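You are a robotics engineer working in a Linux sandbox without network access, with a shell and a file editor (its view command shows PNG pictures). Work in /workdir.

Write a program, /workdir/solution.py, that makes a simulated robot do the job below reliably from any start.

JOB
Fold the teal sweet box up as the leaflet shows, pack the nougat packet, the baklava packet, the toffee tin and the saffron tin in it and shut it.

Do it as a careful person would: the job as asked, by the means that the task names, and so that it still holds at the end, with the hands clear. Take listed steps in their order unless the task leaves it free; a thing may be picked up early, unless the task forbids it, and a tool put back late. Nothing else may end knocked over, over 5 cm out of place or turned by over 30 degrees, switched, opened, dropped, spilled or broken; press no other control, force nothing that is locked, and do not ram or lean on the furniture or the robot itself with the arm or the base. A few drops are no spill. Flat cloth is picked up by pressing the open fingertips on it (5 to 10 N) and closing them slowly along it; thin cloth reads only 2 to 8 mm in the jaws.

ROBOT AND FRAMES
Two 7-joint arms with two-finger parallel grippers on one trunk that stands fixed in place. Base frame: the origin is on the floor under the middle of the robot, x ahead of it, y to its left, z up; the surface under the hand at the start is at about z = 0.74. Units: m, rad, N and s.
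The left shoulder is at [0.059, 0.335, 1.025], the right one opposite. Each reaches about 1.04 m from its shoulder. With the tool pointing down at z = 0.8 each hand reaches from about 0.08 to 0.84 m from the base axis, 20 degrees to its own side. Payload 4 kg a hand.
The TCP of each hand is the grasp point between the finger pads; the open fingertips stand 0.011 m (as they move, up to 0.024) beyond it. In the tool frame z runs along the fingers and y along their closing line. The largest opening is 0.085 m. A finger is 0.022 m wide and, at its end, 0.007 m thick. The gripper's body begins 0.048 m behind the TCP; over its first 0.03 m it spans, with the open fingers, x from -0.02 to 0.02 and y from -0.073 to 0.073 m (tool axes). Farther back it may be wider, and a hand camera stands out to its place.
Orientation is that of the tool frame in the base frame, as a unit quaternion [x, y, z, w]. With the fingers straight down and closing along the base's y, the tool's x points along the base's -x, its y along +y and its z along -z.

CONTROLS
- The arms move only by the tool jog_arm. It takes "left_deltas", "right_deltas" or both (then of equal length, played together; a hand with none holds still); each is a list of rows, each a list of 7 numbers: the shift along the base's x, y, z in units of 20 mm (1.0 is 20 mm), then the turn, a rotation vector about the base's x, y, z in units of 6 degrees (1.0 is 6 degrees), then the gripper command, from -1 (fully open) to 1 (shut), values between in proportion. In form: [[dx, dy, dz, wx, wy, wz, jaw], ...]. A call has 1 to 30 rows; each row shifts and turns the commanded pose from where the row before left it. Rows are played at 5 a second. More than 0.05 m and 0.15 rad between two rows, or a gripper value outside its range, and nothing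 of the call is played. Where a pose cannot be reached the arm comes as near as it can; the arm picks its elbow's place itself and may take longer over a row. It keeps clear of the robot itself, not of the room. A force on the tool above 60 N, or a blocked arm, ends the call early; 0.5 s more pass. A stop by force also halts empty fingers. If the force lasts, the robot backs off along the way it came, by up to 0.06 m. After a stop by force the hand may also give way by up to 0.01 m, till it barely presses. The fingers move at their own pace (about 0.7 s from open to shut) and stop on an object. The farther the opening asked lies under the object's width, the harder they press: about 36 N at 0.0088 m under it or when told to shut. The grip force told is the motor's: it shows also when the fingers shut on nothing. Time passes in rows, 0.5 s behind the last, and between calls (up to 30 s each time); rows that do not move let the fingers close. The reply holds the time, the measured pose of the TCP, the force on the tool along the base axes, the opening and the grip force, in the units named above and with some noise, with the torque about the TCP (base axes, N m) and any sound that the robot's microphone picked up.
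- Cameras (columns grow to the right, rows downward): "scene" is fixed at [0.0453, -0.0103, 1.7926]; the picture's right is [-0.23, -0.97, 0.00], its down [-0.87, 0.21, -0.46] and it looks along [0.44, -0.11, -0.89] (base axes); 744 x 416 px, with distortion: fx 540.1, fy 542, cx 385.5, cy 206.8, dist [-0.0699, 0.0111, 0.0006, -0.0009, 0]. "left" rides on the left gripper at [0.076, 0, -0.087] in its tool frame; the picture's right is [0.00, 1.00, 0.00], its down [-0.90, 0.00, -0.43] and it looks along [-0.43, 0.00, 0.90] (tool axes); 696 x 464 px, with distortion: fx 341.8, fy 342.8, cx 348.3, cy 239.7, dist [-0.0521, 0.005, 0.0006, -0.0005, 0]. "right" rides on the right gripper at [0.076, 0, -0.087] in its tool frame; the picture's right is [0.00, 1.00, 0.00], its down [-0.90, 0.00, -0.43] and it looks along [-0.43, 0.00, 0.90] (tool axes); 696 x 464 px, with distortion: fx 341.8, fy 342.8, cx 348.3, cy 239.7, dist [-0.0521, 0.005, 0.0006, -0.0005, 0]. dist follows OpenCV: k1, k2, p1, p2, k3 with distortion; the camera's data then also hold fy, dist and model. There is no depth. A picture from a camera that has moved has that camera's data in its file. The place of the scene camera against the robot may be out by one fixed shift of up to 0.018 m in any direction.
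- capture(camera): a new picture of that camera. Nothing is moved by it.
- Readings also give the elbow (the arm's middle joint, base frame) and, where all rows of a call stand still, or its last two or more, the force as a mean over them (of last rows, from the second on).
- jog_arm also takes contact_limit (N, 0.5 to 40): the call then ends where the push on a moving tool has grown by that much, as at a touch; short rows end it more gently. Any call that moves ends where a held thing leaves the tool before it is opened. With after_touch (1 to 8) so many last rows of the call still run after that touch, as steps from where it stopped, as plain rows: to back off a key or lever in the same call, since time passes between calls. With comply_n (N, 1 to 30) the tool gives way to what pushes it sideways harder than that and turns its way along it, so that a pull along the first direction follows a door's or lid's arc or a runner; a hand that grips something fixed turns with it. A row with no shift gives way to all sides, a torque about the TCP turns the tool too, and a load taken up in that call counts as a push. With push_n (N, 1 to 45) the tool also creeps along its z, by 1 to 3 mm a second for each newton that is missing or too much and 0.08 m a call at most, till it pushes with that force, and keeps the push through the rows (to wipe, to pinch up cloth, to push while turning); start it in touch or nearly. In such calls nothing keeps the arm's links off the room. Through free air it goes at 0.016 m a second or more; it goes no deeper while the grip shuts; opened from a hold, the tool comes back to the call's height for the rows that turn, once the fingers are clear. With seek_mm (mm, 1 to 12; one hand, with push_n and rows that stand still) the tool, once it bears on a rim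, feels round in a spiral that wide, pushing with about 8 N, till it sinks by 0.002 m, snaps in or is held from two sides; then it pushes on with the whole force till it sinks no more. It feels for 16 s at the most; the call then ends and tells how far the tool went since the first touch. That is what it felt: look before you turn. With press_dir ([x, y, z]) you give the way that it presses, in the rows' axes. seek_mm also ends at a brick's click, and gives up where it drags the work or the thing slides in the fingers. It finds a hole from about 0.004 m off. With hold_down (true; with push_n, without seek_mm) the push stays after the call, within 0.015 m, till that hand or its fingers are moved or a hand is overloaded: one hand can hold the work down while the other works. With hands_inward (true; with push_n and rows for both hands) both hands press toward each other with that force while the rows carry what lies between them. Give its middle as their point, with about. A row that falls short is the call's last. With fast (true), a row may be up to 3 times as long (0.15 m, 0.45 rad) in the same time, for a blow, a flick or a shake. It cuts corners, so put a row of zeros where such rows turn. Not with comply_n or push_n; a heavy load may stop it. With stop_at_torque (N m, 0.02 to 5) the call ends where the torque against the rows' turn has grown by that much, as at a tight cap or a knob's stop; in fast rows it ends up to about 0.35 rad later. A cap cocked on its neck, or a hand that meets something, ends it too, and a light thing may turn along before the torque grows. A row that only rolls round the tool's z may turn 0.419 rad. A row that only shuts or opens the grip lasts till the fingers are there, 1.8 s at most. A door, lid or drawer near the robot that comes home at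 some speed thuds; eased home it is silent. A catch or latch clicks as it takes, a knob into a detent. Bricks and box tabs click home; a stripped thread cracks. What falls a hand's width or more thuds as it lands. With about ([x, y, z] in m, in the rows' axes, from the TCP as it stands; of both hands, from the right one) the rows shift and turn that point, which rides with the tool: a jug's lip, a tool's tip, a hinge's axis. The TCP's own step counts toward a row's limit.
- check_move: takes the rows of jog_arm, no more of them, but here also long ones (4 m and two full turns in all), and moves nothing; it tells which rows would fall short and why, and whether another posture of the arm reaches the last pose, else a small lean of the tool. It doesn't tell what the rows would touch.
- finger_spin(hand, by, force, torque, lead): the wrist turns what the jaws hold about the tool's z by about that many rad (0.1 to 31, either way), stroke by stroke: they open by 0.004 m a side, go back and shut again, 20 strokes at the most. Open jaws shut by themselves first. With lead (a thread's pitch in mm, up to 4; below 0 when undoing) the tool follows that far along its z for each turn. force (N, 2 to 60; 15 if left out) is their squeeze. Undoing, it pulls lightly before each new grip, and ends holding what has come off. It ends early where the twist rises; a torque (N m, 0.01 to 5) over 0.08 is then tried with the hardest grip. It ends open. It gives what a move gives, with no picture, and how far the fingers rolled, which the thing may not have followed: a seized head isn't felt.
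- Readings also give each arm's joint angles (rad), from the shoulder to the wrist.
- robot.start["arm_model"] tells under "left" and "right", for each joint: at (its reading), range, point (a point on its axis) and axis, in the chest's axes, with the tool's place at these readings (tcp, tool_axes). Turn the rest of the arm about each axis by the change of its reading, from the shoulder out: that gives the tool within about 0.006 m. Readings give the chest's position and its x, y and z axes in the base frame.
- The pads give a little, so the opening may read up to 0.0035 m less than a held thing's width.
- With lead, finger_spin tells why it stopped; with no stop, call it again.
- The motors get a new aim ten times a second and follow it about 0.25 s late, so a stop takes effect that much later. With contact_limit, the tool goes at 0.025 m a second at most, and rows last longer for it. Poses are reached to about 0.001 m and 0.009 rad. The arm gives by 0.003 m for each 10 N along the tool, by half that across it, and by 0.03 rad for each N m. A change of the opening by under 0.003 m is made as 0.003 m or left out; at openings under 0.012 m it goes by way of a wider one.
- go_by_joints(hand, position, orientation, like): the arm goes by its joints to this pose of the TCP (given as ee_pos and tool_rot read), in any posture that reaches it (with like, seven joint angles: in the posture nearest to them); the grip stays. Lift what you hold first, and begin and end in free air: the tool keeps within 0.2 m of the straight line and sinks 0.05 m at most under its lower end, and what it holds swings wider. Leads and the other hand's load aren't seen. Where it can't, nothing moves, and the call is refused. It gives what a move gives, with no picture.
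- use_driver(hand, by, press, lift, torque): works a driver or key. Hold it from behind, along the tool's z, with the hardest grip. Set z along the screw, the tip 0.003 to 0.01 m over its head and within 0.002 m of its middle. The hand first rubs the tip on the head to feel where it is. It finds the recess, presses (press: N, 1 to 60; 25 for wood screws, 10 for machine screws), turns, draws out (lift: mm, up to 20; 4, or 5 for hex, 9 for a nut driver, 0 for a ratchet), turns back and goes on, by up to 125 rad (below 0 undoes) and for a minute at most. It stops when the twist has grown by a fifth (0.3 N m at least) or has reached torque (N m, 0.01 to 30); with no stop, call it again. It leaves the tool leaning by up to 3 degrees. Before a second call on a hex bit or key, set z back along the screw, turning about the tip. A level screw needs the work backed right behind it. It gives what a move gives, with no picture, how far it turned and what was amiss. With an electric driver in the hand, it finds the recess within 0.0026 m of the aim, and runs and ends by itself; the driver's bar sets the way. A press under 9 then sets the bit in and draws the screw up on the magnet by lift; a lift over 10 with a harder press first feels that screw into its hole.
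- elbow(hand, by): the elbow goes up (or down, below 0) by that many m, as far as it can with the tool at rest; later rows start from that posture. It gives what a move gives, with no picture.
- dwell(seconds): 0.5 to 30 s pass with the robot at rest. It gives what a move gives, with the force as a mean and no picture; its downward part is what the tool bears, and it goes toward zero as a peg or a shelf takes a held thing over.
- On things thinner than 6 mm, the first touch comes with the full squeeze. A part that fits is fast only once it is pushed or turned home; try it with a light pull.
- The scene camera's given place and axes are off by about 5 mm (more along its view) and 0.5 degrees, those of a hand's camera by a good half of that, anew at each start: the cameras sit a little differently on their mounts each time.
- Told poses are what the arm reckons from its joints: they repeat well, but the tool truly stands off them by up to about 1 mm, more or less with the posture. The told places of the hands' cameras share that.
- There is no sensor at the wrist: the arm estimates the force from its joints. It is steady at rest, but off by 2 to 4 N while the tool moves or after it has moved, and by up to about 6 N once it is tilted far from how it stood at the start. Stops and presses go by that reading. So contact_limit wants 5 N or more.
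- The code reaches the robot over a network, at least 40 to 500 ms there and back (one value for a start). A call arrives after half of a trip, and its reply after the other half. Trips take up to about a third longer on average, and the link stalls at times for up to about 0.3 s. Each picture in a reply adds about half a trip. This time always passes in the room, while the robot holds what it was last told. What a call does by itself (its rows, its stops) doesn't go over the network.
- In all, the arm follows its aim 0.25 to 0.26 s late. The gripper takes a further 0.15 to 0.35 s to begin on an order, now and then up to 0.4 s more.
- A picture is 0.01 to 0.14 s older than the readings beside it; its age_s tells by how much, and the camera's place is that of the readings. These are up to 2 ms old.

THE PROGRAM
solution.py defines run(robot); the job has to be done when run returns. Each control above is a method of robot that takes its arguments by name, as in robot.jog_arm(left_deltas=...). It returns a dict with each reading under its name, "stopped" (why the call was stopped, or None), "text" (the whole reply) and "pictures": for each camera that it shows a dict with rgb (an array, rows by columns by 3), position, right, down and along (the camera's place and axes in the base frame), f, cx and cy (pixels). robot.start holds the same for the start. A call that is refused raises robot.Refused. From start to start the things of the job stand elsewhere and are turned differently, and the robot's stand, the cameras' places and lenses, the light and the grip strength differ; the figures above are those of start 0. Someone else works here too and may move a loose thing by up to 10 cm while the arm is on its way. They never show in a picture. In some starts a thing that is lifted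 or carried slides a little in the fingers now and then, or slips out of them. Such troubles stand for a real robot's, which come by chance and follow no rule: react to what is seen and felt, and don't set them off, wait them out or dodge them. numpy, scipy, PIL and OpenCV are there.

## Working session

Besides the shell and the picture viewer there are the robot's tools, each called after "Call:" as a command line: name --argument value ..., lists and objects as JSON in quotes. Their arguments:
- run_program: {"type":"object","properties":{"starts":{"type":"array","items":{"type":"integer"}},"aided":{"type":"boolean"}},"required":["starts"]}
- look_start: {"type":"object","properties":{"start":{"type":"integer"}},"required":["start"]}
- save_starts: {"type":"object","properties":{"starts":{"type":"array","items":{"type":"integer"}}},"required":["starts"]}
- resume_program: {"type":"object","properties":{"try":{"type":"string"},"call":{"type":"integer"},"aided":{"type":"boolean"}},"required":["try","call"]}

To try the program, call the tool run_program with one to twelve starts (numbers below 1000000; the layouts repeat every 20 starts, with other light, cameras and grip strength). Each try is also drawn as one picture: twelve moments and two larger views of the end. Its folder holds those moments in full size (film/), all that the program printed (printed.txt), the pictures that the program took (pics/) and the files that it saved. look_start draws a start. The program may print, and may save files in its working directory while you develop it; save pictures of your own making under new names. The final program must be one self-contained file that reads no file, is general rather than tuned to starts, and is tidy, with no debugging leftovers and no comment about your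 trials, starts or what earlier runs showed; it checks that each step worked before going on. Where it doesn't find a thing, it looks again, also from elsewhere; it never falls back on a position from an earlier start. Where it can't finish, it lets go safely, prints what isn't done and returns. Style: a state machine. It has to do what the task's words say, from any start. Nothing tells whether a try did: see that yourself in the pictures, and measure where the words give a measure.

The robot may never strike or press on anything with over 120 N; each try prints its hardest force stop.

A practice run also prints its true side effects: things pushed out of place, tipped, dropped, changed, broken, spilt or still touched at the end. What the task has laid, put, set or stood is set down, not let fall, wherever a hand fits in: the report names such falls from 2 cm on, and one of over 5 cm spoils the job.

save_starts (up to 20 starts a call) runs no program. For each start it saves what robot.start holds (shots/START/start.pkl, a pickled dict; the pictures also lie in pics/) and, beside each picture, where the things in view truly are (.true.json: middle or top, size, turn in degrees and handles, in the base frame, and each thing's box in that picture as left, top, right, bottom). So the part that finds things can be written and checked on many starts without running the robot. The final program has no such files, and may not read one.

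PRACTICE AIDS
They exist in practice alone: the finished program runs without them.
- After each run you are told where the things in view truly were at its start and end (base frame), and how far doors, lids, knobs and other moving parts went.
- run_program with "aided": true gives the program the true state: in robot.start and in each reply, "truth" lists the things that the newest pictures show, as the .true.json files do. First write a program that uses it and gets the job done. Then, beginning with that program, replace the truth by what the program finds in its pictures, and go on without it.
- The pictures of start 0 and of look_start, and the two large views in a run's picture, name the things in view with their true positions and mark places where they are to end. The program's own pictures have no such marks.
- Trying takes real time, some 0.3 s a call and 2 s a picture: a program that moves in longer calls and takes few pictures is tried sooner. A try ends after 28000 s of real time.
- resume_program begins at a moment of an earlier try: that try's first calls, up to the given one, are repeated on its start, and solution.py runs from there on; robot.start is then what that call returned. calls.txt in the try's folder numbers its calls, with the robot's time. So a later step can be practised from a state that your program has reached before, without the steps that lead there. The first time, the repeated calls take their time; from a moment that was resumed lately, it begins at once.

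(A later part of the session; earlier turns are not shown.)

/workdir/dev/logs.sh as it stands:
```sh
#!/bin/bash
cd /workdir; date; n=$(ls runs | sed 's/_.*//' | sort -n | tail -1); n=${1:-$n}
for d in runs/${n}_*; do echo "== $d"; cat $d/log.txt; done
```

Call:
run_program --starts '[0,7,4,9]' --aided true

```text
start 0: the program crashed; ended at 7 s after 3 calls; force stops 0; side effects: none; picture: runs/011_start0/film.png
truly, at the start (base frame, m): teal sweet box middle [0.493, -0.027, 0.745], turned 178.0 degrees; nougat packet middle [0.588, 0.276, 0.754], turned -2.0 degrees; teal sweet box inside top [0.493, -0.029, 0.747], turned 178.0 degrees; baklava packet middle [0.361, -0.489, 0.753], turned -121.0 degrees; toffee tin middle [0.412, 0.365, 0.749], turned 15.0 degrees; saffron tin middle [0.612, -0.437, 0.753], turned -107.0 degrees; teal sweet box inner wall middle [0.498, 0.143, 0.745], turned to 0.0 degrees (shut 90.0, open 0.0); teal sweet box wall top middle [0.497, 0.116, 0.745], turned to -0.0 degrees (shut 90.0, open 0.0); teal sweet box front wall middle [0.496, 0.089, 0.745], turned to -0.0 degrees (shut 90.0, open 0.0); teal sweet box left front ear middle [0.617, 0.086, 0.745], turned to -0.0 degrees (shut 90.0, open 0.0); teal sweet box right front ear middle [0.376, 0.094, 0.745], turned to -0.0 degrees (shut 90.0, open 0.0); teal sweet box lid middle [0.486, -0.253, 0.745], turned to 0.0 degrees (shut 90.0, open 0.0); teal sweet box back wall middle [0.489, -0.143, 0.745], turned to -0.0 degrees (shut 90.0, open 0.0); teal sweet box left lid wing middle [0.596, -0.26, 0.745], turned to 0.0 degrees (shut 90.0, open 0.0); teal sweet box right lid wing middle [0.375, -0.253, 0.745], turned to 0.0 degrees (shut 90.0, open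 0.0); teal sweet box lid flap middle [0.482, -0.359, 0.745], turned to 0.0 degrees (shut 90.0, open 0.0)
truly, at the end (base frame, m): teal sweet box middle [0.493, -0.027, 0.745], turned 178.0 degrees; nougat packet middle [0.588, 0.276, 0.754], turned -2.0 degrees; teal sweet box inside top [0.493, -0.029, 0.747], turned 178.0 degrees; baklava packet middle [0.361, -0.489, 0.753], turned -121.0 degrees; toffee tin middle [0.412, 0.365, 0.749], turned 15.0 degrees; saffron tin middle [0.612, -0.437, 0.753], turned -107.0 degrees; grey work mat middle [0.491, -0.087, 0.742], turned -92.0 degrees; teal sweet box back wall middle [0.489, -0.143, 0.745], turned to -0.0 degrees (shut 90.0, open 0.0); teal sweet box left side middle [0.613, -0.031, 0.745], turned to 0.0 degrees (shut 90.0, open 0.0); teal sweet box left back ear middle [0.609, -0.146, 0.745], turned to 0.0 degrees (shut 90.0, open 0.0); teal sweet box right front ear middle [0.376, 0.094, 0.745], turned to -0.0 degrees (shut 90.0, open 0.0); teal sweet box right side middle [0.372, -0.023, 0.745], turned to 0.0 degrees (shut 90.0, open 0.0); teal sweet box right back ear middle [0.369, -0.139, 0.745], turned to 0.0 degrees (shut 90.0, open 0.0); teal sweet box lid middle [0.486, -0.253, 0.745], turned to 0.0 degrees (shut 90.0, open 0.0); teal sweet box front wall middle [0.496, 0.089, 0.745], turned to -0.0 degrees (shut 90.0, open 0.0); teal sweet box wall top middle [0.497, 0.116, 0.745], turned to -0.0 degrees (shut 90.0, open 0.0)
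truly, parts that move: teal sweet box inner wall turns from 90 (shut) to 0 (open) degrees: 0 at the start, 0 to 0 on the way, 0 at the end; teal sweet box wall top turns from 90 (shut) to 0 (open) degrees: -0 at the start, -0 to -0 on the way, -0 at the end; teal sweet box front wall turns from 90 (shut) to 0 (open) degrees: -0 at the start, -0 to -0 on the way, -0 at the end; teal sweet box left front ear turns from 90 (shut) to 0 (open) degrees: -0 at the start, -0 to -0 on the way, -0 at the end; teal sweet box right front ear turns from 90 (shut) to 0 (open) degrees: -0 at the start, -0 to -0 on the way, -0 at the end; teal sweet box lid turns from 90 (shut) to 0 (open) degrees: 0 at the start, 0 to 0 on the way, 0 at the end; teal sweet box back wall turns from 90 (shut) to 0 (open) degrees: -0 at the start, -0 to -0 on the way, -0 at the end; teal sweet box left lid wing turns from 90 (shut) to 0 (open) degrees: 0 at the start, 0 to 0 on the way, 0 at the end
Traceback (most recent call last):
  File "solution.py", line 244, in run
    A.move(left=[at(-155, 45, 90)], right=[H])
    ~~~~~~^^^^^^^^^^^^^^^^^^^^^^^^^^^^^^^^^^^^
  File "solution.py", line 97, in move
    if short: self.show("SHORT"); print(*[self.last[h + "_joint angles"] for h in HANDS]); raise Short()
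                                                                                           ^^^^^^^^^^^^^
<run_path>.Short

start 7: the program ran to its end; ended at 97 s after 57 calls; force stops 0; side effects: none; picture: runs/011_start7/film.png
truly, at the start (base frame, m): teal sweet box middle [0.656, 0.044, 0.745], turned 179.0 degrees; nougat packet middle [0.564, 0.391, 0.753], turned -37.0 degrees; teal sweet box inside top [0.656, 0.042, 0.747], turned 179.0 degrees; baklava packet middle [0.486, -0.383, 0.754], turned 114.0 degrees; toffee tin middle [0.724, 0.28, 0.753], turned -132.0 degrees; saffron tin middle [0.571, -0.39, 0.753], turned -74.0 degrees; teal sweet box right lid wing middle [0.543, -0.184, 0.745], turned to 0.0 degrees (shut 90.0, open 0.0); teal sweet box right back ear middle [0.535, -0.07, 0.745], turned to 0.0 degrees (shut 90.0, open 0.0); teal sweet box inner wall middle [0.658, 0.214, 0.745], turned to 0.0 degrees (shut 90.0, open 0.0); teal sweet box lid middle [0.654, -0.182, 0.745], turned to 0.0 degrees (shut 90.0, open 0.0); teal sweet box right front ear middle [0.537, 0.163, 0.745], turned to -0.0 degrees (shut 90.0, open 0.0); teal sweet box wall top middle [0.658, 0.187, 0.745], turned to -0.0 degrees (shut 90.0, open 0.0); teal sweet box front wall middle [0.658, 0.16, 0.745], turned to -0.0 degrees (shut 90.0, open 0.0); teal sweet box back wall middle [0.655, -0.072, 0.745], turned to -0.0 degrees (shut 90.0, open 0.0); teal sweet box lid flap middle [0.653, -0.288, 0.745], turned to 0.0 degrees (shut 90.0, open 0.0); grey work mat middle [0.656, -0.016, 0.742], turned -91.0 degrees
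truly, at the end (base frame, m): teal sweet box middle [0.657, 0.044, 0.745], turned 179.0 degrees; nougat packet middle [0.564, 0.391, 0.753], turned -37.0 degrees; teal sweet box inside top [0.657, 0.043, 0.747], turned 179.0 degrees; baklava packet middle [0.486, -0.383, 0.754], turned 114.0 degrees; toffee tin middle [0.724, 0.281, 0.753], turned -132.0 degrees; saffron tin middle [0.571, -0.39, 0.753], turned -74.0 degrees; teal sweet box inner wall middle [0.657, 0.135, 0.804], turned to 8.2 degrees (shut 90.0, open 0.0); teal sweet box wall top middle [0.658, 0.158, 0.789], turned to 80.3 degrees (shut 90.0, open 0.0); grey work mat middle [0.656, -0.016, 0.742], turned -91.0 degrees; teal sweet box front wall middle [0.658, 0.148, 0.766], turned to 59.7 degrees (shut 90.0, open 0.0); teal sweet box back wall middle [0.656, -0.071, 0.746], turned to 0.2 degrees (shut 90.0, open 0.0); teal sweet box right side middle [0.548, 0.045, 0.767], turned to 61.2 degrees (shut 90.0, open 0.0); teal sweet box right front ear middle [0.575, 0.13, 0.781], turned to 96.1 degrees (shut 90.0, open 0.0); teal sweet box left front ear middle [0.74, 0.129, 0.781], turned to 96.0 degrees (shut 90.0, open 0.0); teal sweet box left side middle [0.765, 0.043, 0.767], turned to 60.5 degrees (shut 90.0, open 0.0); teal sweet box right back ear middle [0.547, -0.07, 0.766], turned to -1.2 degrees (shut 90.0, open 0.0)
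truly, parts that move: teal sweet box right lid wing turns from 90 (shut) to 0 (open) degrees: 0 at the start, 0 to 0 on the way, 0 at the end; teal sweet box right back ear turns from 90 (shut) to 0 (open) degrees: 0 at the start, -1.6 to 0 on the way, -1.2 at the end; teal sweet box inner wall turns from 90 (shut) to 0 (open) degrees: 0 at the start, 0 to 21.3 on the way, 8.2 at the end; teal sweet box lid turns from 90 (shut) to 0 (open) degrees: 0 at the start, 0 to 0 on the way, 0 at the end; teal sweet box right front ear turns from 90 (shut) to 0 (open) degrees: -0 at the start, -1.6 to 170.1 on the way, 96.1 at the end; teal sweet box wall top turns from 90 (shut) to 0 (open) degrees: -0 at the start, -0 to 143.2 on the way, 80.3 at the end; teal sweet box front wall turns from 90 (shut) to 0 (open) degrees: -0 at the start, -0 to 108.7 on the way, 59.7 at the end; teal sweet box back wall turns from 90 (shut) to 0 (open) degrees: -0 at the start, -0 to 0.2 on the way, 0.2 at the end

start 4: the program crashed; ended at 10 s after 3 calls; force stops 0; side effects: none; picture: runs/011_start4/film.png
truly, at the start (base frame, m): teal sweet box middle [0.447, 0.043, 0.745], turned 180.0 degrees; nougat packet middle [0.382, 0.391, 0.753], turned -159.0 degrees; teal sweet box inside top [0.447, 0.042, 0.747], turned 180.0 degrees; baklava packet middle [0.491, -0.435, 0.752], turned 58.0 degrees; toffee tin middle [0.503, 0.393, 0.752], turned -148.0 degrees; saffron tin middle [0.401, -0.362, 0.753], turned 63.0 degrees; teal sweet box lid middle [0.446, -0.183, 0.745], turned to 0.0 degrees (shut 90.0, open 0.0); teal sweet box left lid wing middle [0.557, -0.187, 0.745], turned to 0.0 degrees (shut 90.0, open 0.0); teal sweet box lid flap middle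 [0.446, -0.289, 0.745], turned to 0.0 degrees (shut 90.0, open 0.0); teal sweet box wall top middle [0.448, 0.186, 0.745], turned to -0.0 degrees (shut 90.0, open 0.0); teal sweet box inner wall middle [0.448, 0.213, 0.745], turned to 0.0 degrees (shut 90.0, open 0.0); teal sweet box front wall middle [0.448, 0.159, 0.745], turned to -0.0 degrees (shut 90.0, open 0.0); teal sweet box right front ear middle [0.327, 0.161, 0.745], turned to -0.0 degrees (shut 90.0, open 0.0); teal sweet box back wall middle [0.447, -0.073, 0.745], turned to -0.0 degrees (shut 90.0, open 0.0); teal sweet box right lid wing middle [0.335, -0.186, 0.745], turned to 0.0 degrees (shut 90.0, open 0.0); teal sweet box left back ear middle [0.567, -0.073, 0.745], turned to 0.0 degrees (shut 90.0, open 0.0)
truly, at the end (base frame, m): teal sweet box middle [0.447, 0.043, 0.745], turned 180.0 degrees; nougat packet middle [0.382, 0.391, 0.753], turned -159.0 degrees; teal sweet box inside top [0.447, 0.042, 0.747], turned 180.0 degrees; baklava packet middle [0.491, -0.435, 0.752], turned 58.0 degrees; toffee tin middle [0.503, 0.393, 0.752], turned -148.0 degrees; saffron tin middle [0.401, -0.362, 0.753], turned 63.0 degrees; grey work mat middle [0.447, -0.016, 0.742], turned -90.0 degrees; teal sweet box back wall middle [0.447, -0.073, 0.745], turned to -0.0 degrees (shut 90.0, open 0.0); teal sweet box left side middle [0.568, 0.043, 0.745], turned to 0.0 degrees (shut 90.0, open 0.0); teal sweet box right side middle [0.327, 0.044, 0.745], turned to 0.0 degrees (shut 90.0, open 0.0); teal sweet box right front ear middle [0.327, 0.161, 0.745], turned to -0.0 degrees (shut 90.0, open 0.0); teal sweet box left back ear middle [0.567, -0.073, 0.745], turned to 0.0 degrees (shut 90.0, open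 0.0); teal sweet box front wall middle [0.448, 0.159, 0.745], turned to -0.0 degrees (shut 90.0, open 0.0); teal sweet box right back ear middle [0.326, -0.071, 0.745], turned to 0.0 degrees (shut 90.0, open 0.0); teal sweet box wall top middle [0.448, 0.186, 0.745], turned to -0.0 degrees (shut 90.0, open 0.0); teal sweet box left front ear middle [0.568, 0.16, 0.745], turned to -0.0 degrees (shut 90.0, open 0.0)
truly, parts that move: teal sweet box lid turns from 90 (shut) to 0 (open) degrees: 0 at the start, 0 to 0 on the way, 0 at the end; teal sweet box left lid wing turns from 90 (shut) to 0 (open) degrees: 0 at the start, 0 to 0 on the way, 0 at the end; teal sweet box lid flap turns from 90 (shut) to 0 (open) degrees: 0 at the start, 0 to 0 on the way, 0 at the end; teal sweet box wall top turns from 90 (shut) to 0 (open) degrees: -0 at the start, -0 to -0 on the way, -0 at the end; teal sweet box inner wall turns from 90 (shut) to 0 (open) degrees: 0 at the start, 0 to 0 on the way, 0 at the end; teal sweet box front wall turns from 90 (shut) to 0 (open) degrees: -0 at the start, -0 to -0 on the way, -0 at the end; teal sweet box right front ear turns from 90 (shut) to 0 (open) degrees: -0 at the start, -0 to -0 on the way, -0 at the end; teal sweet box back wall turns from 90 (shut) to 0 (open) degrees: -0 at the start, -0 to -0 on the way, -0 at the end
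Traceback (most recent call last):
  File "solution.py", line 244, in run
    A.move(left=[at(-155, 45, 90)], right=[H])
    ~~~~~~^^^^^^^^^^^^^^^^^^^^^^^^^^^^^^^^^^^^
  File "solution.py", line 97, in move
    if short: self.show("SHORT"); print(*[self.last[h + "_joint angles"] for h in HANDS]); raise Short()
                                                                                           ^^^^^^^^^^^^^
<run_path>.Short

start 9: the program ran to its end; ended at 115 s after 57 calls; force stops 0; side effects: none; picture: runs/011_start9/film.png
truly, at the start (base frame, m): teal sweet box middle [0.493, 0.194, 0.745], turned -177.0 degrees; nougat packet middle [0.433, 0.478, 0.754], turned -38.0 degrees; teal sweet box inside top [0.494, 0.192, 0.747], turned -177.0 degrees; baklava packet middle [0.39, -0.247, 0.754], turned -143.0 degrees; toffee tin middle [0.608, 0.481, 0.753], turned 85.0 degrees; saffron tin middle [0.585, -0.336, 0.749], turned -106.0 degrees; teal sweet box right lid wing middle [0.394, -0.041, 0.745], turned to 0.0 degrees (shut 90.0, open 0.0); teal sweet box right back ear middle [0.379, 0.073, 0.745], turned to 0.0 degrees (shut 90.0, open 0.0); teal sweet box lid middle [0.504, -0.032, 0.745], turned to 0.0 degrees (shut 90.0, open 0.0); teal sweet box inner wall middle [0.485, 0.363, 0.745], turned to 0.0 degrees (shut 90.0, open 0.0); teal sweet box wall top middle [0.487, 0.337, 0.745], turned to -0.0 degrees (shut 90.0, open 0.0); teal sweet box back wall middle [0.499, 0.078, 0.745], turned to -0.0 degrees (shut 90.0, open 0.0); teal sweet box front wall middle [0.488, 0.309, 0.745], turned to -0.0 degrees (shut 90.0, open 0.0); teal sweet box lid flap middle [0.509, -0.138, 0.745], turned to 0.0 degrees (shut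 90.0, open 0.0); teal sweet box right front ear middle [0.367, 0.305, 0.745], turned to -0.0 degrees (shut 90.0, open 0.0); grey work mat middle [0.496, 0.134, 0.742], turned -87.0 degrees
truly, at the end (base frame, m): teal sweet box middle [0.494, 0.195, 0.745], turned -177.0 degrees; nougat packet middle [0.433, 0.479, 0.754], turned -38.0 degrees; teal sweet box inside top [0.494, 0.194, 0.747], turned -177.0 degrees; toffee tin middle [0.608, 0.481, 0.753], turned 85.0 degrees; teal sweet box inner wall middle [0.49, 0.283, 0.803], turned to 11.4 degrees (shut 90.0, open 0.0); teal sweet box wall top middle [0.489, 0.307, 0.79], turned to 79.0 degrees (shut 90.0, open 0.0); grey work mat middle [0.497, 0.135, 0.742], turned -87.0 degrees; teal sweet box front wall middle [0.489, 0.298, 0.767], turned to 61.7 degrees (shut 90.0, open 0.0); teal sweet box back wall middle [0.5, 0.08, 0.746], turned to 0.2 degrees (shut 90.0, open 0.0); teal sweet box right front ear middle [0.407, 0.273, 0.781], turned to 101.7 degrees (shut 90.0, open 0.0); teal sweet box left front ear middle [0.574, 0.282, 0.781], turned to 101.7 degrees (shut 90.0, open 0.0); teal sweet box right side middle [0.386, 0.19, 0.766], turned to 60.3 degrees (shut 90.0, open 0.0); teal sweet box left side middle [0.603, 0.201, 0.766], turned to 60.3 degrees (shut 90.0, open 0.0); teal sweet box right back ear middle [0.391, 0.075, 0.766], turned to -1.2 degrees (shut 90.0, open 0.0); teal sweet box left back ear middle [0.609, 0.086, 0.766], turned to -1.3 degrees (shut 90.0, open 0.0); teal sweet box lid middle [0.505, -0.031, 0.746], turned to -0.2 degrees (shut 90.0, open 0.0)
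truly, parts that move: teal sweet box right lid wing turns from 90 (shut) to 0 (open) degrees: 0 at the start, 0 to 0 on the way, 0 at the end; teal sweet box right back ear turns from 90 (shut) to 0 (open) degrees: 0 at the start, -1.2 to 0 on the way, -1.2 at the end; teal sweet box lid turns from 90 (shut) to 0 (open) degrees: 0 at the start, -0.2 to 0 on the way, -0.2 at the end; teal sweet box inner wall turns from 90 (shut) to 0 (open) degrees: 0 at the start, 0 to 28.4 on the way, 11.4 at the end; teal sweet box wall top turns from 90 (shut) to 0 (open) degrees: -0 at the start, -0 to 139.9 on the way, 79 at the end; teal sweet box back wall turns from 90 (shut) to 0 (open) degrees: -0 at the start, -0 to 0.2 on the way, 0.2 at the end; teal sweet box front wall turns from 90 (shut) to 0 (open) degrees: -0 at the start, -0 to 110.2 on the way, 61.7 at the end; teal sweet box lid flap turns from 90 (shut) to 0 (open) degrees: 0 at the start, 0 to 0 on the way, 0 at the end
```

```bash
cd /workdir/dev; ./logs.sh | cut -c1-200
```

```text
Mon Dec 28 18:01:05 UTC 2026
== runs/011_start0
   NOTE left hand out of reach, approached as far as the arm can: row 6 (row 6: the arm would meet the other arm; short by 0.009 m and 0.0 rad)
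SHORT t7 l -139,77,110 d0,0,0 F1,0,1 r 4,-48,37 d0,0,0 F1,0,-2  
[1.583, 1.243, 1.84, 1.927, -1.164, 1.691, -1.126] [0.791, 1.091, 1.061, 1.541, -1.23, 1.566, -1.058]
== runs/011_start4
   NOTE left hand out of reach, approached as far as the arm can: row 7 (row 7: the arm would meet the other arm; short by 0.014 m and 0.0 rad)
SHORT t10 l -150,55,96 d0,0,0 F0,2,0 r 0,-20,10 d0,0,0 F-1,-3,-1  
[1.529, 0.48, 1.037, 2.169, -0.588, 0.805, -1.677] [0.981, 1.129, 1.035, 1.595, -1.363, 1.506, -1.134]
== runs/011_start7
press -10.0 t11 r -1,-19,7 d0,0,0 F11,3,32  
side-1 lean[4 -0] z0 -0.2 z -0.3 give 5.0 t16 l -150,45,0 d-5,0,0 F-8,1,1  
 19 t17 l -148,45,13 d-8,0,-4 F-12,0,-3 rs=16 
 released t19 l -166,46,29 d0,1,0 F-2,0,-1 rs=9 
 second t21 l -153,45,12 d-17,0,-2 F-27,3,9 rs=22 
 over t23 l -81,45,24 d-4,0,-1 F-7,-1,3 rbe=-2 rfe=-2 rs=136 
side1 lean[-14 -0] z0 0.5 z 0.7 give 4.7 t34 l 150,45,1 d5,0,0 F10,-2,0 rs=69 
 19 t35 l 148,45,11 d9,0,3 F18,-2,-1 ls=14 
 released t37 l 166,45,28 d0,0,-1 F0,0,0 ls=10 
 second t39 l 147,45,26 d10,0,11 F16,0,7 ls=43 
 over t41 l 81,45,28 d4,0,2 F5,-1,2 ls=135 
ear11 t49 l 67,61,14 d1,0,0 F-1,1,1 ls=66 lfe=140 
ear-11 t56 l -66,60,13 d0,0,0 F1,1,0 rfe=140 rs=64 ls=64 lfe=70 
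front lean[-0 -4] z0 -0.4 z -0.4 give 3.7 t66 l -1,198,0 d-1,4,0 F-1,4,2 rfe=70 
 19 t68 l -1,196,15 d0,7,-1 F1,8,2 iw=4 wt=5 fw=4 
 released t70 l -2,215,43 d-2,0,-1 F0,0,-1 wt=8 fw=0 
 raise t75 l 1,103,45 d1,-1,15 F-3,4,20 iw=8 rfe=86 wt=14 fw=83 lfe=86 
 raise t78 l -1,161,7 d-1,1,0 F0,1,0 rfe=70 wt=11 fw=40 lfe=70 
 raise t79 l -1,116,24 d-1,0,0 F1,1,-2 rfe=74 fw=61 lfe=74 
 open t82 l 0,128,53 d0,0,1 F1,2,2 g50.0 rfe=79 wt=13 fw=69 lfe=79 
 bite50 t84 l -1,87,58 d-1,-1,0 F1,3,0 g50.0 rfe=103 wt=15 fw=95 lfe=103 
 bite30 t85 l 0,77,52 d0,0,3 F-1,2,5 g50.0 iw=18 rfe=124 wt=27 fw=102 lfe=124 
 bite12 t87 l 0,69,45 d0,-3,5 F-1,0,7 g47.9 iw=21 rfe=148 wt=44 fw=109 lfe=148 
 bite0 t88 l 0,69,32 d0,-5,5 F0,-3,6 g40.9 rfe=167 wt=80 lfe=167 
 bite0 t90 l 0,74,22 d0,-6,7 F-2,-4,8 g27.3 iw=17 rfe=170 wt=114 fw=104 lfe=170 
 bite0 t92 l 0,84,24 d0,-3,14 F-5,3,20 g19.9 iw=4 rfe=166 wt=142 fw=90 lfe=166 
 7 42.8 t93 l 0,85,23 d0,-4,13 F-5,1,18 g19.2 fw=88 
free t96 l -1,88,91 d-1,0,1 F-1,0,1 g30.1 iw=8 rfe=97 wt=80 fw=60 lfe=97 
end t97 l 0,88,90 d0,0,0 F-1,0,1 g30.1 r -8,-20,49 d0,0,0 F-1,0,1  
== runs/011_start9
press 1.0 t11 r 0,-20,7 d0,0,0 F10,2,32  
side-1 lean[4 -0] z0 -0.3 z -0.3 give 4.9 t16 l -150,45,0 d-5,0,0 F-7,0,1  
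 19 t18 l -147,46,14 d-8,1,-2 F-9,-2,-3 rs=17 
 released t20 l -166,46,28 d0,1,0 F0,-1,0 rs=9 
 second t22 l -152,45,14 d-15,0,0 F-21,-3,7 rs=26 
 over t24 l -81,46,23 d-5,1,-1 F-7,0,0 rs=135 
side1 lean[-4 -0] z0 -0.4 z 0.9 give 4.7 t36 l 150,46,1 d5,1,1 F11,1,-1 rs=69 ls=2 
 19 t38 l 147,46,13 d9,1,3 F17,0,-1 ls=15 
 released t40 l 165,46,29 d-1,1,0 F1,-1,0 ls=10 
 second t42 l 148,47,21 d12,2,7 F19,2,5 ls=38 
 over t44 l 79,46,26 d3,1,2 F6,1,1 ls=135 
ear11 t54 l 65,62,14 d-1,2,1 F0,-1,0 ls=63 lfe=136 
ear-11 t64 l -67,62,13 d-1,1,0 F2,2,-1 rfe=140 lfe=70 
front lean[-0 -4] z0 -0.1 z -0.2 give 3.4 t75 l -2,198,0 d-2,3,0 F2,6,-1 rfe=71 rs=65 
 19 t77 l -1,196,15 d-1,7,0 F1,9,0 iw=5 wt=6 fw=4 
 released t80 l -1,214,44 d-1,0,0 F1,-1,0 iw=9 fw=0 
 raise t85 l 0,106,46 d0,2,1 F1,4,2 iw=12 wt=13 fw=80 rfe=84 lfe=84 
 raise t87 l -1,160,6 d-1,0,-1 F0,1,-1 wt=10 fw=38 rfe=71 lfe=70 
 raise t89 l -2,116,24 d-2,0,0 F0,1,-3 fw=60 rfe=74 lfe=74 
 open t92 l -2,128,52 d-2,0,0 F2,1,0 g45.8 fw=68 rfe=78 lfe=78 
 bite50 t94 l -2,89,56 d-2,0,-1 F2,3,-1 g46.5 iw=14 wt=13 fw=94 rfe=101 lfe=101 
 bite30 t96 l -2,78,50 d-2,0,1 F0,1,5 g46.5 iw=24 wt=25 fw=102 rfe=124 lfe=124 
 bite12 t99 l -2,71,43 d-2,-3,3 F1,0,9 g44.4 iw=28 wt=44 fw=108 rfe=153 lfe=152 
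 bite0 t102 l -2,72,29 d-2,-2,2 F2,0,5 g40.9 iw=25 wt=83 fw=110 rfe=170 rs=61 ls=61 lfe=170 
 bite0 t103 l -1,72,24 d-1,-9,8 F0,-7,18 g28.7 iw=19 wt=106 fw=108 
 bite0 t106 l -1,79,25 d-1,-7,15 F-4,-5,31 g21.7 iw=4 wt=134 fw=97 rfe=168 lfe=168 
 7 30.7 t107 l -1,82,25 d-1,-7,15 F-5,-4,32 g19.9 iw=1 wt=140 fw=94 
free t111 l -3,88,90 d-3,-1,0 F2,0,-1 g30.1 iw=11 wt=79 fw=62 rfe=103 lfe=103 
end t113 l -2,88,89 d-2,-1,-1 F0,0,0 g30.1 r -6,-22,52 d0,0,0 F-1,-1,-1  
```

```bash
cd /workdir/dev; ls -la; cat lib.py; cat st.py
```

```text
total 68
drwxr-xr-x 3 agent agent 4096 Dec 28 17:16 .
drwxr-xr-x 8 agent agent 4096 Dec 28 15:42 ..
-rw-r--r-- 1 agent agent 1154 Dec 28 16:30 e7.py
-rw-r--r-- 1 agent agent 1336 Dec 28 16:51 e8.py
-rw-r--r-- 1 agent agent  715 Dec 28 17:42 e9.py
-rw-r--r-- 1 agent agent 2036 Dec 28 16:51 fake.py
-rw-r--r-- 1 agent agent 8959 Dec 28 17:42 lib.py
-rwxr-xr-x 1 agent agent  152 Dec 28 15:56 logs.sh
-rwxr-xr-x 1 agent agent   68 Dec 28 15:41 mk.sh
drwxr-xr-x 2 agent agent 4096 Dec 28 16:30 old
-rw-r--r-- 1 agent agent 5404 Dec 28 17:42 st.py
-rw-r--r-- 1 agent agent  699 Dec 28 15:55 t1.py
-rw-r--r-- 1 agent agent  840 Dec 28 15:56 vis.py
import time
import numpy as np
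import cv2
from scipy.spatial.transform import Rotation as Rot
np.set_printoptions(suppress=True, linewidth=200, formatter={'float_kind': lambda x: f'{x:.4g}'})
_log = None
def print(*a):
    global _log
    if _log is None: _log = open('log.txt', 'w')
    _log.write(' '.join(str(x) for x in a) + '\n'); _log.flush()
L, R = HANDS = ("left", "right")
DOWN = np.diag([-1.0, 1.0, -1.0])
TIP = 24.5
KEEP = np.nan
def sind(a): return np.sin(np.radians(a))
def cosd(a): return np.cos(np.radians(a))
def turn(rotvec): return Rot.from_rotvec(np.radians(rotvec)).as_matrix()
def attitude(pose): return turn([-pose[5], pose[4], 0]) @ turn([0, 0, pose[3]]) @ DOWN
def at(u=KEEP, v=KEEP, w=KEEP, spin=KEEP, lean=(KEEP, KEEP), gap=KEEP):
    return np.array([u, v, w, spin, *lean, gap], float)

class Frame:
    def __init__(self, x, y, yaw, z=744.0):
        self.o, self.yaw, self.R = np.array([x, y, z], float), yaw, turn([0, 0, yaw])
    def point(self, p): return np.asarray(p, float) @ self.R.T + self.o
    def local(self, p): return (np.asarray(p, float) - self.o) @ self.R
    def to_base(self, q): return np.array([*self.point(q[:3]), q[3] + self.yaw, *(self.R[:2, :2] @ q[4:6]), q[6]])
    def from_base(self, q): return np.array([*self.local(q[:3]), q[3] - self.yaw, *(q[4:6] @ self.R[:2, :2]), q[6]])

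class Short(Exception): pass
class Arms:
    def __init__(self, robot):
        self.robot, self.last = robot, robot.start
        self.frame = Frame(0, 0, 0)
        self.cmd = {}
        for h in HANDS:
            j7 = robot.start[h + "_joint angles"][6]
            guess = np.degrees(2.5 - j7) * (1 if h == L else -1)
            g = robot.start[h + "_finger_gap"] * 1000
            self.cmd[h] = at(spin=guess, gap=0 if g < 3 else min(g, 85))
            self.sync(h)
        self.truth = {}
        self.note(robot.start)
    def measured(self, h):
        M = Rot.from_quat(self.last[h + "_tool_rot"]).as_matrix()
        up = -M[:, 2]
        side = np.hypot(up[0], up[1])
        lean = up[:2] / max(side, 1e-9) * np.degrees(np.arctan2(side, up[2]))
        S = turn([-lean[1], lean[0], 0]).T @ M @ DOWN
        spin = np.degrees(np.arctan2(S[1, 0], S[0, 0]))
        spin += 360 * np.round((self.cmd[h][3] - spin) / 360)
        return np.array([*(np.array(self.last[h + "_ee_pos"]) * 1000 + TIP * M[:, 2]), spin, *lean, self.last[h + "_finger_gap"] * 1000])
    def sync(self, h): self.cmd[h] = np.append(self.measured(h)[:6], self.cmd[h][6])
    def pose(self, h): return self.frame.from_base(self.measured(h))
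    def aim(self, h): return self.frame.from_base(self.cmd[h])
    def force(self, h): return np.array(self.last[h + "_ft_force"]) @ self.frame.R
    def note(self, r):
        self.live = {t["name"] for t in r.get("truth", []) or []}
        for t in r.get("truth", []) or []:
            self.truth[t["name"]] = t
    def take(self, r):
        self.last = r; self.note(r)
        with open("joints.txt", "a") as f:
            f.write(repr([r["clock"]] + [[r[h + "_joint angles"], r[h + "_elbow"], [round(float(x), 1) for x in self.pose(h)]] for h in HANDS] + [{k: v.get("now", v.get("centre")) for k, v in self.truth.items() if k in self.live}]) + "\n")
        return r
    @staticmethod
    def row(a, b):
        Ma, Mb = attitude(a), attitude(b)
        shift = b[:3] - TIP * Mb[:, 2] - a[:3] + TIP * Ma[:, 2]
        return [float(x) for x in (*(shift / 20), *(np.degrees(Rot.from_matrix(Mb @ Ma.T).as_rotvec()) / 6), np.clip(1 - b[6] / 42.5, -1, 1))]
    def move(self, left=(), right=(), step=44, swing=8, jaw=99, check=False, **kw):
        if kw.get('fast'): swing *= 2.8
        ways = {h: list(w) for h, w in zip(HANDS, (left, right)) if len(w)}
        poses = {h: [self.aim(h)] for h in ways}
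        for i in range(max(map(len, ways.values()))):
            goals = {h: np.where(np.isnan(w[i]), poses[h][-1], w[i]) if i < len(w) else poses[h][-1] for h, w in ways.items()}
            n = 1
            for h, goal in goals.items():
                d = goal - poses[h][-1]
                tilt = np.hypot(d[4], d[5])
                angle = np.hypot(d[3], tilt) + abs(d[3]) * 0.0 + min(abs(d[3]), tilt) * 0.4
                n = max(n, int(np.ceil(max((np.linalg.norm(d[:3]) + 0.43 * tilt) / step, angle / swing, abs(d[6]) / jaw) - 1e-6)))
            for h, goal in goals.items():
                poses[h] += list(np.linspace(poses[h][-1], goal, n + 1)[1:])
        poses = {h: [self.frame.to_base(q) for q in qs] for h, qs in poses.items()}
        for i in range(0, len(next(iter(poses.values()))) - 1, 30):
            rows = {h + "_deltas": [self.row(a, b) for a, b in zip(qs[i:i + 30], qs[i + 1:i + 31])] for h, qs in poses.items()}
            if check:
                print("CHECK", self.robot.check_move(**rows)["text"]); return
            r = self.take(self.robot.jog_arm(**rows, **kw))
            for h, qs in poses.items(): self.cmd[h] = qs[i:i + 31][-1]
            extra = [e for e in r["text"].split("\n") if e and not e.startswith(("clock", "left_", "right_", "chest", "stop", "left joints", "right joints", "hardest"))]
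            if extra: print("   NOTE", " / ".join(extra)[:400])
            short = "out of reach" in r["text"]
            if r["stopped"] or short:
                for h in ways: self.sync(h)
                if short: self.show("SHORT"); print(*[self.last[h + "_joint angles"] for h in HANDS]); raise Short()
                break
        return r
    def go(self, h, *way, **kw): return self.move(**{h: way}, **kw)
    def press(self, h, shift=(0, 0), before=0, n=34):
        still = self.row(self.cmd[h], self.cmd[h])
        slide = [float(x) for x in self.frame.R @ [*shift, 0] / 60] + still[3:]
        self.take(self.robot.jog_arm(**{h + "_deltas": [still] * before + [slide] * 3 + [still] * 2}, push_n=n, press_dir=[0, 0, -1], hold_down=True))
        self.sync(h)
    def brace(self, h, pull=(0, 0)):
        error = self.force(h)[:2] + pull
        if np.linalg.norm(error) > 5: self.press(h, np.clip(0.55 * error, -12, 12))
        if self.last["stopped"] or self.force(h)[2] < 25: self.show("BRACE", h)
    def let_go(self, h, up=70):
        self.go(h, at(w=self.aim(h)[2] + up), at(), at(), step=24); self.sync(h)
    def give(self, h): return self.pose(h)[:3] - self.aim(h)[:3]
    def cap(self, c):
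        r = self.robot.capture(camera=c); self.note(r)
        return r["pictures"][c]
    def angles(self):
        short = lambda k: "".join(w[0] for w in k.replace("teal sweet box ", "").split())
        now = {short(k): round(v["now"]) for k, v in self.truth.items() if "now" in v}
        old, self.shown = getattr(self, "shown", {}), now
        return " ".join(f"{k}={v}" for k, v in now.items() if abs(v - old.get(k, 0)) > 1)
    def show(self, tag="", *hands):
        r = self.last
        I = lambda a: ",".join(f"{x:.0f}" for x in np.round(a) + 0.0)
        b = self.truth.get("teal sweet box", {})
        c = [*self.frame.local(np.array(b["centre"]) * 1000)[:2], (b['yaw'] % 360) - 180 - self.frame.yaw, b.get("tilt", 0)] if b else [0]
        print(f"{tag} t{r.get('clock'):.0f}" + (" STOP " + r["stopped"][8:60] if r.get("stopped") else ""), *[f"{h[0]} {I(self.pose(h)[:3])} d{I(self.give(h))} F{I(self.force(h))}" + (f" g{self.pose(h)[6]:.1f}" if self.pose(h)[6] > 0.5 else "") for h in hands or HANDS], self.angles(), "box" + I(c) if np.abs(c).max() > 1.5 else "")

PIV = {"": (0, 0), "inner wall": (0, 170), "wall top": (0, 143.1), "front wall": (0, 115.8), "lid": (0, -226.2), "back wall": (0, -116), "lid flap": (0, -332.1),
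       "left lid wing": (110.5, -229.5), "right lid wing": (-110.5, -229.5), "left front ear": (120.5, 117.3), "right front ear": (-120.5, 117.3),
       "left side": (120.9, 0), "right side": (-120.9, 0), "left back ear": (120.3, -115.5), "right back ear": (-120.3, -115.5)}
def true_frame(A):
    a, b = [], []
    for k, uv in PIV.items():
        t = A.truth.get(("teal sweet box " + k).strip())
        if t and t["name"] in A.live and abs(t["centre"][2] - 0.7455) < 0.0012:
            a.append(uv); b.append(np.array(t["centre"][:2]) * 1000)
    a, b = np.array(a), np.array(b)
    if len(a) < 3:
        t = A.truth["teal sweet box"]; A.frame = Frame(t["centre"][0] * 1000, t["centre"][1] * 1000, (t["yaw"] % 360) - 180); return
    ac, bc = a - a.mean(0), b - b.mean(0)
    th = np.degrees(np.arctan2((ac[:, 0] * bc[:, 1] - ac[:, 1] * bc[:, 0]).sum(), (ac * bc).sum()))
    A.frame = Frame(*(b.mean(0) - turn([0, 0, th])[:2, :2] @ a.mean(0)), th)
LAYOUTS = [(0.493,-0.027),(0.609,-0.049),(0.506,0.046),(0.461,0.033),(0.447,0.043),(0.649,0.129),(0.462,0.139),(0.656,0.044),(0.565,-0.034),(0.493,0.194),(0.586,0.065),(0.561,0.018),(0.604,-0.018),(0.633,0.126),(0.601,0.048),(0.534,0.099),(0.589,0.002),(0.498,-0.003),(0.506,0.13),(0.559,-0.014)]
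def layout(A):
    return int(np.argmin(np.linalg.norm(np.array(LAYOUTS) - A.truth["teal sweet box"]["centre"][:2], axis=1)))

SHOULDER = {L: np.array([59, 335, 1025]), R: np.array([59, -335, 1025])}
def stretch(A, h, pose):
    q = A.frame.to_base(at(*pose[:3], 0, pose[4:6], 0))
    return np.linalg.norm(q[:3] - 334 * attitude(q)[:, 2] - SHOULDER[h])
def reachable(A, h, pose, most=722, least=300, upto=0):
    pose = pose.copy()
    while stretch(A, h, pose) > most and pose[4] > -40: pose[4] -= 1
    while stretch(A, h, pose) < least and pose[4] < upto: pose[4] += 1
    return pose
def loaded(A, h, pose, force):
    """The aim that leaves the tip at pose under this force on it."""
    dx, dy = (A.frame.point(pose[:3]) - SHOULDER[h])[:2] / 1000
    C = np.array([[0.58, 0, 0.45 * dx], [0, 0.58, 0.45 * dy], [0.45 * dx, 0.45 * dy, 0.3 + dx * dx + dy * dy]])
    return np.concatenate([pose[:3] - C @ force, pose[3:]])
def hold_pose(A, h, u, v, side):
    return reachable(A, h, at(u, v, 10, side * 270, (-10, side * 24), 0), least=580, upto=16)

def edge_lift(A, h, hinge0, out, length, spin, push=15, top=38, tag=""):
    out = np.array([*out, 0], float); up = np.array([0, 0, 1.0])
    for overhang in (4, 8, 1):
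        hinge = np.array([*hinge0, 0], float)
        lean = reachable(A, h, at(*(hinge + out * (length + 16)), spin, -out[:2] * overhang))[4:6]
        tilt = np.dot(lean, out[:2])
        half = 6 * cosd(tilt) - 3 * np.tan(np.radians(tilt))
        rise = 7 * abs(sind(tilt))
        def P(d, w): return at(*(hinge + out * (d + half) + up * w), spin, lean, 0)
        def arc(a, n): return loaded(A, h, P(length * cosd(a), length * sind(a)), n * (out * cosd(a) + up * sind(a)) - min(3, a / 4) * (up * cosd(a) - out * sind(a)))
        A.go(h, P(length + 6, 70), P(length + 6, rise + 4))
        A.go(h, at(w=rise - 6), step=2, contact_limit=6)
        hinge[2] = A.pose(h)[2]
        A.go(h, P(length, 0), P(length - 4.5, 0), step=4); A.show(f"{tag} lean{lean} z0 {hinge[2]:.1f} z {A.pose(h)[2]:.1f} give {A.give(h) @ out:.1f}", h)
        hinge -= out * np.clip(4 - A.give(h) @ out, -4, 4)
        A.go(h, arc(0, push * 0.75), *[arc(a, push) for a in (0, 4, 9, 14, 19)]); A.show(" 19", h)
        if A.give(h) @ out > 3: break
        A.go(h, at(w=45))
    A.go(h, *[arc(a, push) for a in np.linspace(19, top, 5)[1:]], P(length + 16, length * sind(top)), step=20); A.show(" released", h)
    return P

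def fold_side(A, s):
    h, V = L, 45
    A.brace(R, (s * 9, 0))
    P = edge_lift(A, h, (s * 96.5, V), (s, 0), 47, 270, tag=f"side{s}")
    A.go(h, P(60, 2), P(47, 0.5), P(41, 1), P(39, 6), P(33, 14), step=17); A.show(" second", h)
    A.go(h, P(17, 24), P(-3, 28), P(-27, 25), step=14); A.show(" over", h)
    A.go(h, P(-3, 45), P(16, 85))

def ear_pose(A, h, s, e, a, spin0, w=None, r=42):
    off = 12
    u = 100 - r * sind(a) + off * cosd(a) + 14 * max(0, 1 - a / 30)
    v = 88 + r * cosd(a) + off * sind(a)
    return reachable(A, h, at(s * u, e * v, 9 + 8 * sind(a) if w is None else w, spin0 + s * e * a * 0.45, (s * 12 * cosd(a), e * (16 + 4 * sind(a))), 0))

def fold_ear(A, h, s, e, spin0, most=145):
    p = ear_pose(A, h, s, e, 0, spin0); p[0] += s * 4; p = reachable(A, h, p)
    A.go(h, p + at(0, 0, 75, 0, (0, 0), 0), p)
    A.go(h, *[ear_pose(A, h, s, e, a, spin0) for a in (0, 20, 45, 70, 95, 120, most)], step=22); A.show(f"ear{s}{e}", h)
    A.go(h, ear_pose(A, h, s, e, 105, spin0), ear_pose(A, h, s, e, 70, spin0), at(v=e * 125, w=85, spin=spin0 + s * e * 20))

def bite_pose(vo, zo, lean, g, u=0):
    d = 57.1 - np.sqrt(57.1 ** 2 - (g / 2 - 4.9) ** 2)
    return at(u, vo - g / 2 * cosd(lean) - d * sind(lean), zo + g / 2 * sind(lean) - d * cosd(lean), lean=(0, lean), gap=g)

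def front(A, g, deep):
    h = L
    A.brace(R, (0, 5))
    edge_lift(A, h, (0, 143), (0, 1), 50, 180, push=12, top=62, tag="front")
    A.go(h, at(0, 212, 2.5, lean=(0, 0)), at(v=203), step=25)
    more = ((118, 46, 35), (106, 40, 35), (104, 30, 35)) if deep else ((125, 44, 35), (104, 45, 35))
    for grp in (((190, 9, 10), (172, 24, 25), (150, 36, 35), *more), ((135, 42, 38), (165, 25, 38), (160, 7, 38)), ((138, 6.5, 40), (124, 13, 42), (116, 24, 46))):
        A.go(h, *[at(0, v, z, lean=(0, l)) for v, z, l in grp], step=14); A.show(" raise", h)
    A.go(h, at(0, 128, 52, lean=(0, 50)), at(gap=g)); A.show(" open", h)
    A.cap(L)
    for v, z, l, gap in ((106, 41, 50, g), (100, 40, 30, g), (96, 38, 12, g - 2), (94, 29, 0, 40), (94, 16, 0, 27), (93.5, 10, 0, 14)):
        A.go(h, bite_pose(v, z, l, gap), step=8, swing=5, jaw=3); A.show(f" bite{l}", h)
        if l in (30, 12) or gap == 27: A.cap(L)
    A.go(h, at(v=88.5, gap=7), at(), at()); A.show(f" 7 {A.last['left_gripper_force']}", h)
    A.cap(L)
    A.go(h, at(gap=30), at(), at(w=90)); A.show("free", h)

def fold_flap(A, h, hinge, out, length, spin, tag, holder=L):
    out = np.array(out, float)
    A.brace(holder, out * 7)
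    z0, lean, hinge = edge_lift(A, h, hinge, out, length, spin, pre=10, tag=tag)
    def P(d, w): return at(*(hinge + out * d), z0 + w)
    A.go(h, P(length + 20, 2), step=25)
    A.go(h, *[P(d, w) for d, w in ((length + 8, 2), (length + 2, 7), (32, 16), (18, 23), (2, 25), (-12, 23))], step=12); A.show(f"over {np.round(A.give(h),1)}", h)
    A.go(h, P(-20, 16), P(-25, 8), step=6); A.show(f"flat {np.round(A.give(h),1)}", h)
    A.go(h, P(-26, 2), at(), at(), step=3); A.show(f"flat2 {np.round(A.give(h),1)}", h)
    A.go(h, P(-22, 18), P(-5, 30), P(12, 36), P(18, 75), step=20); A.show("off", h)
```

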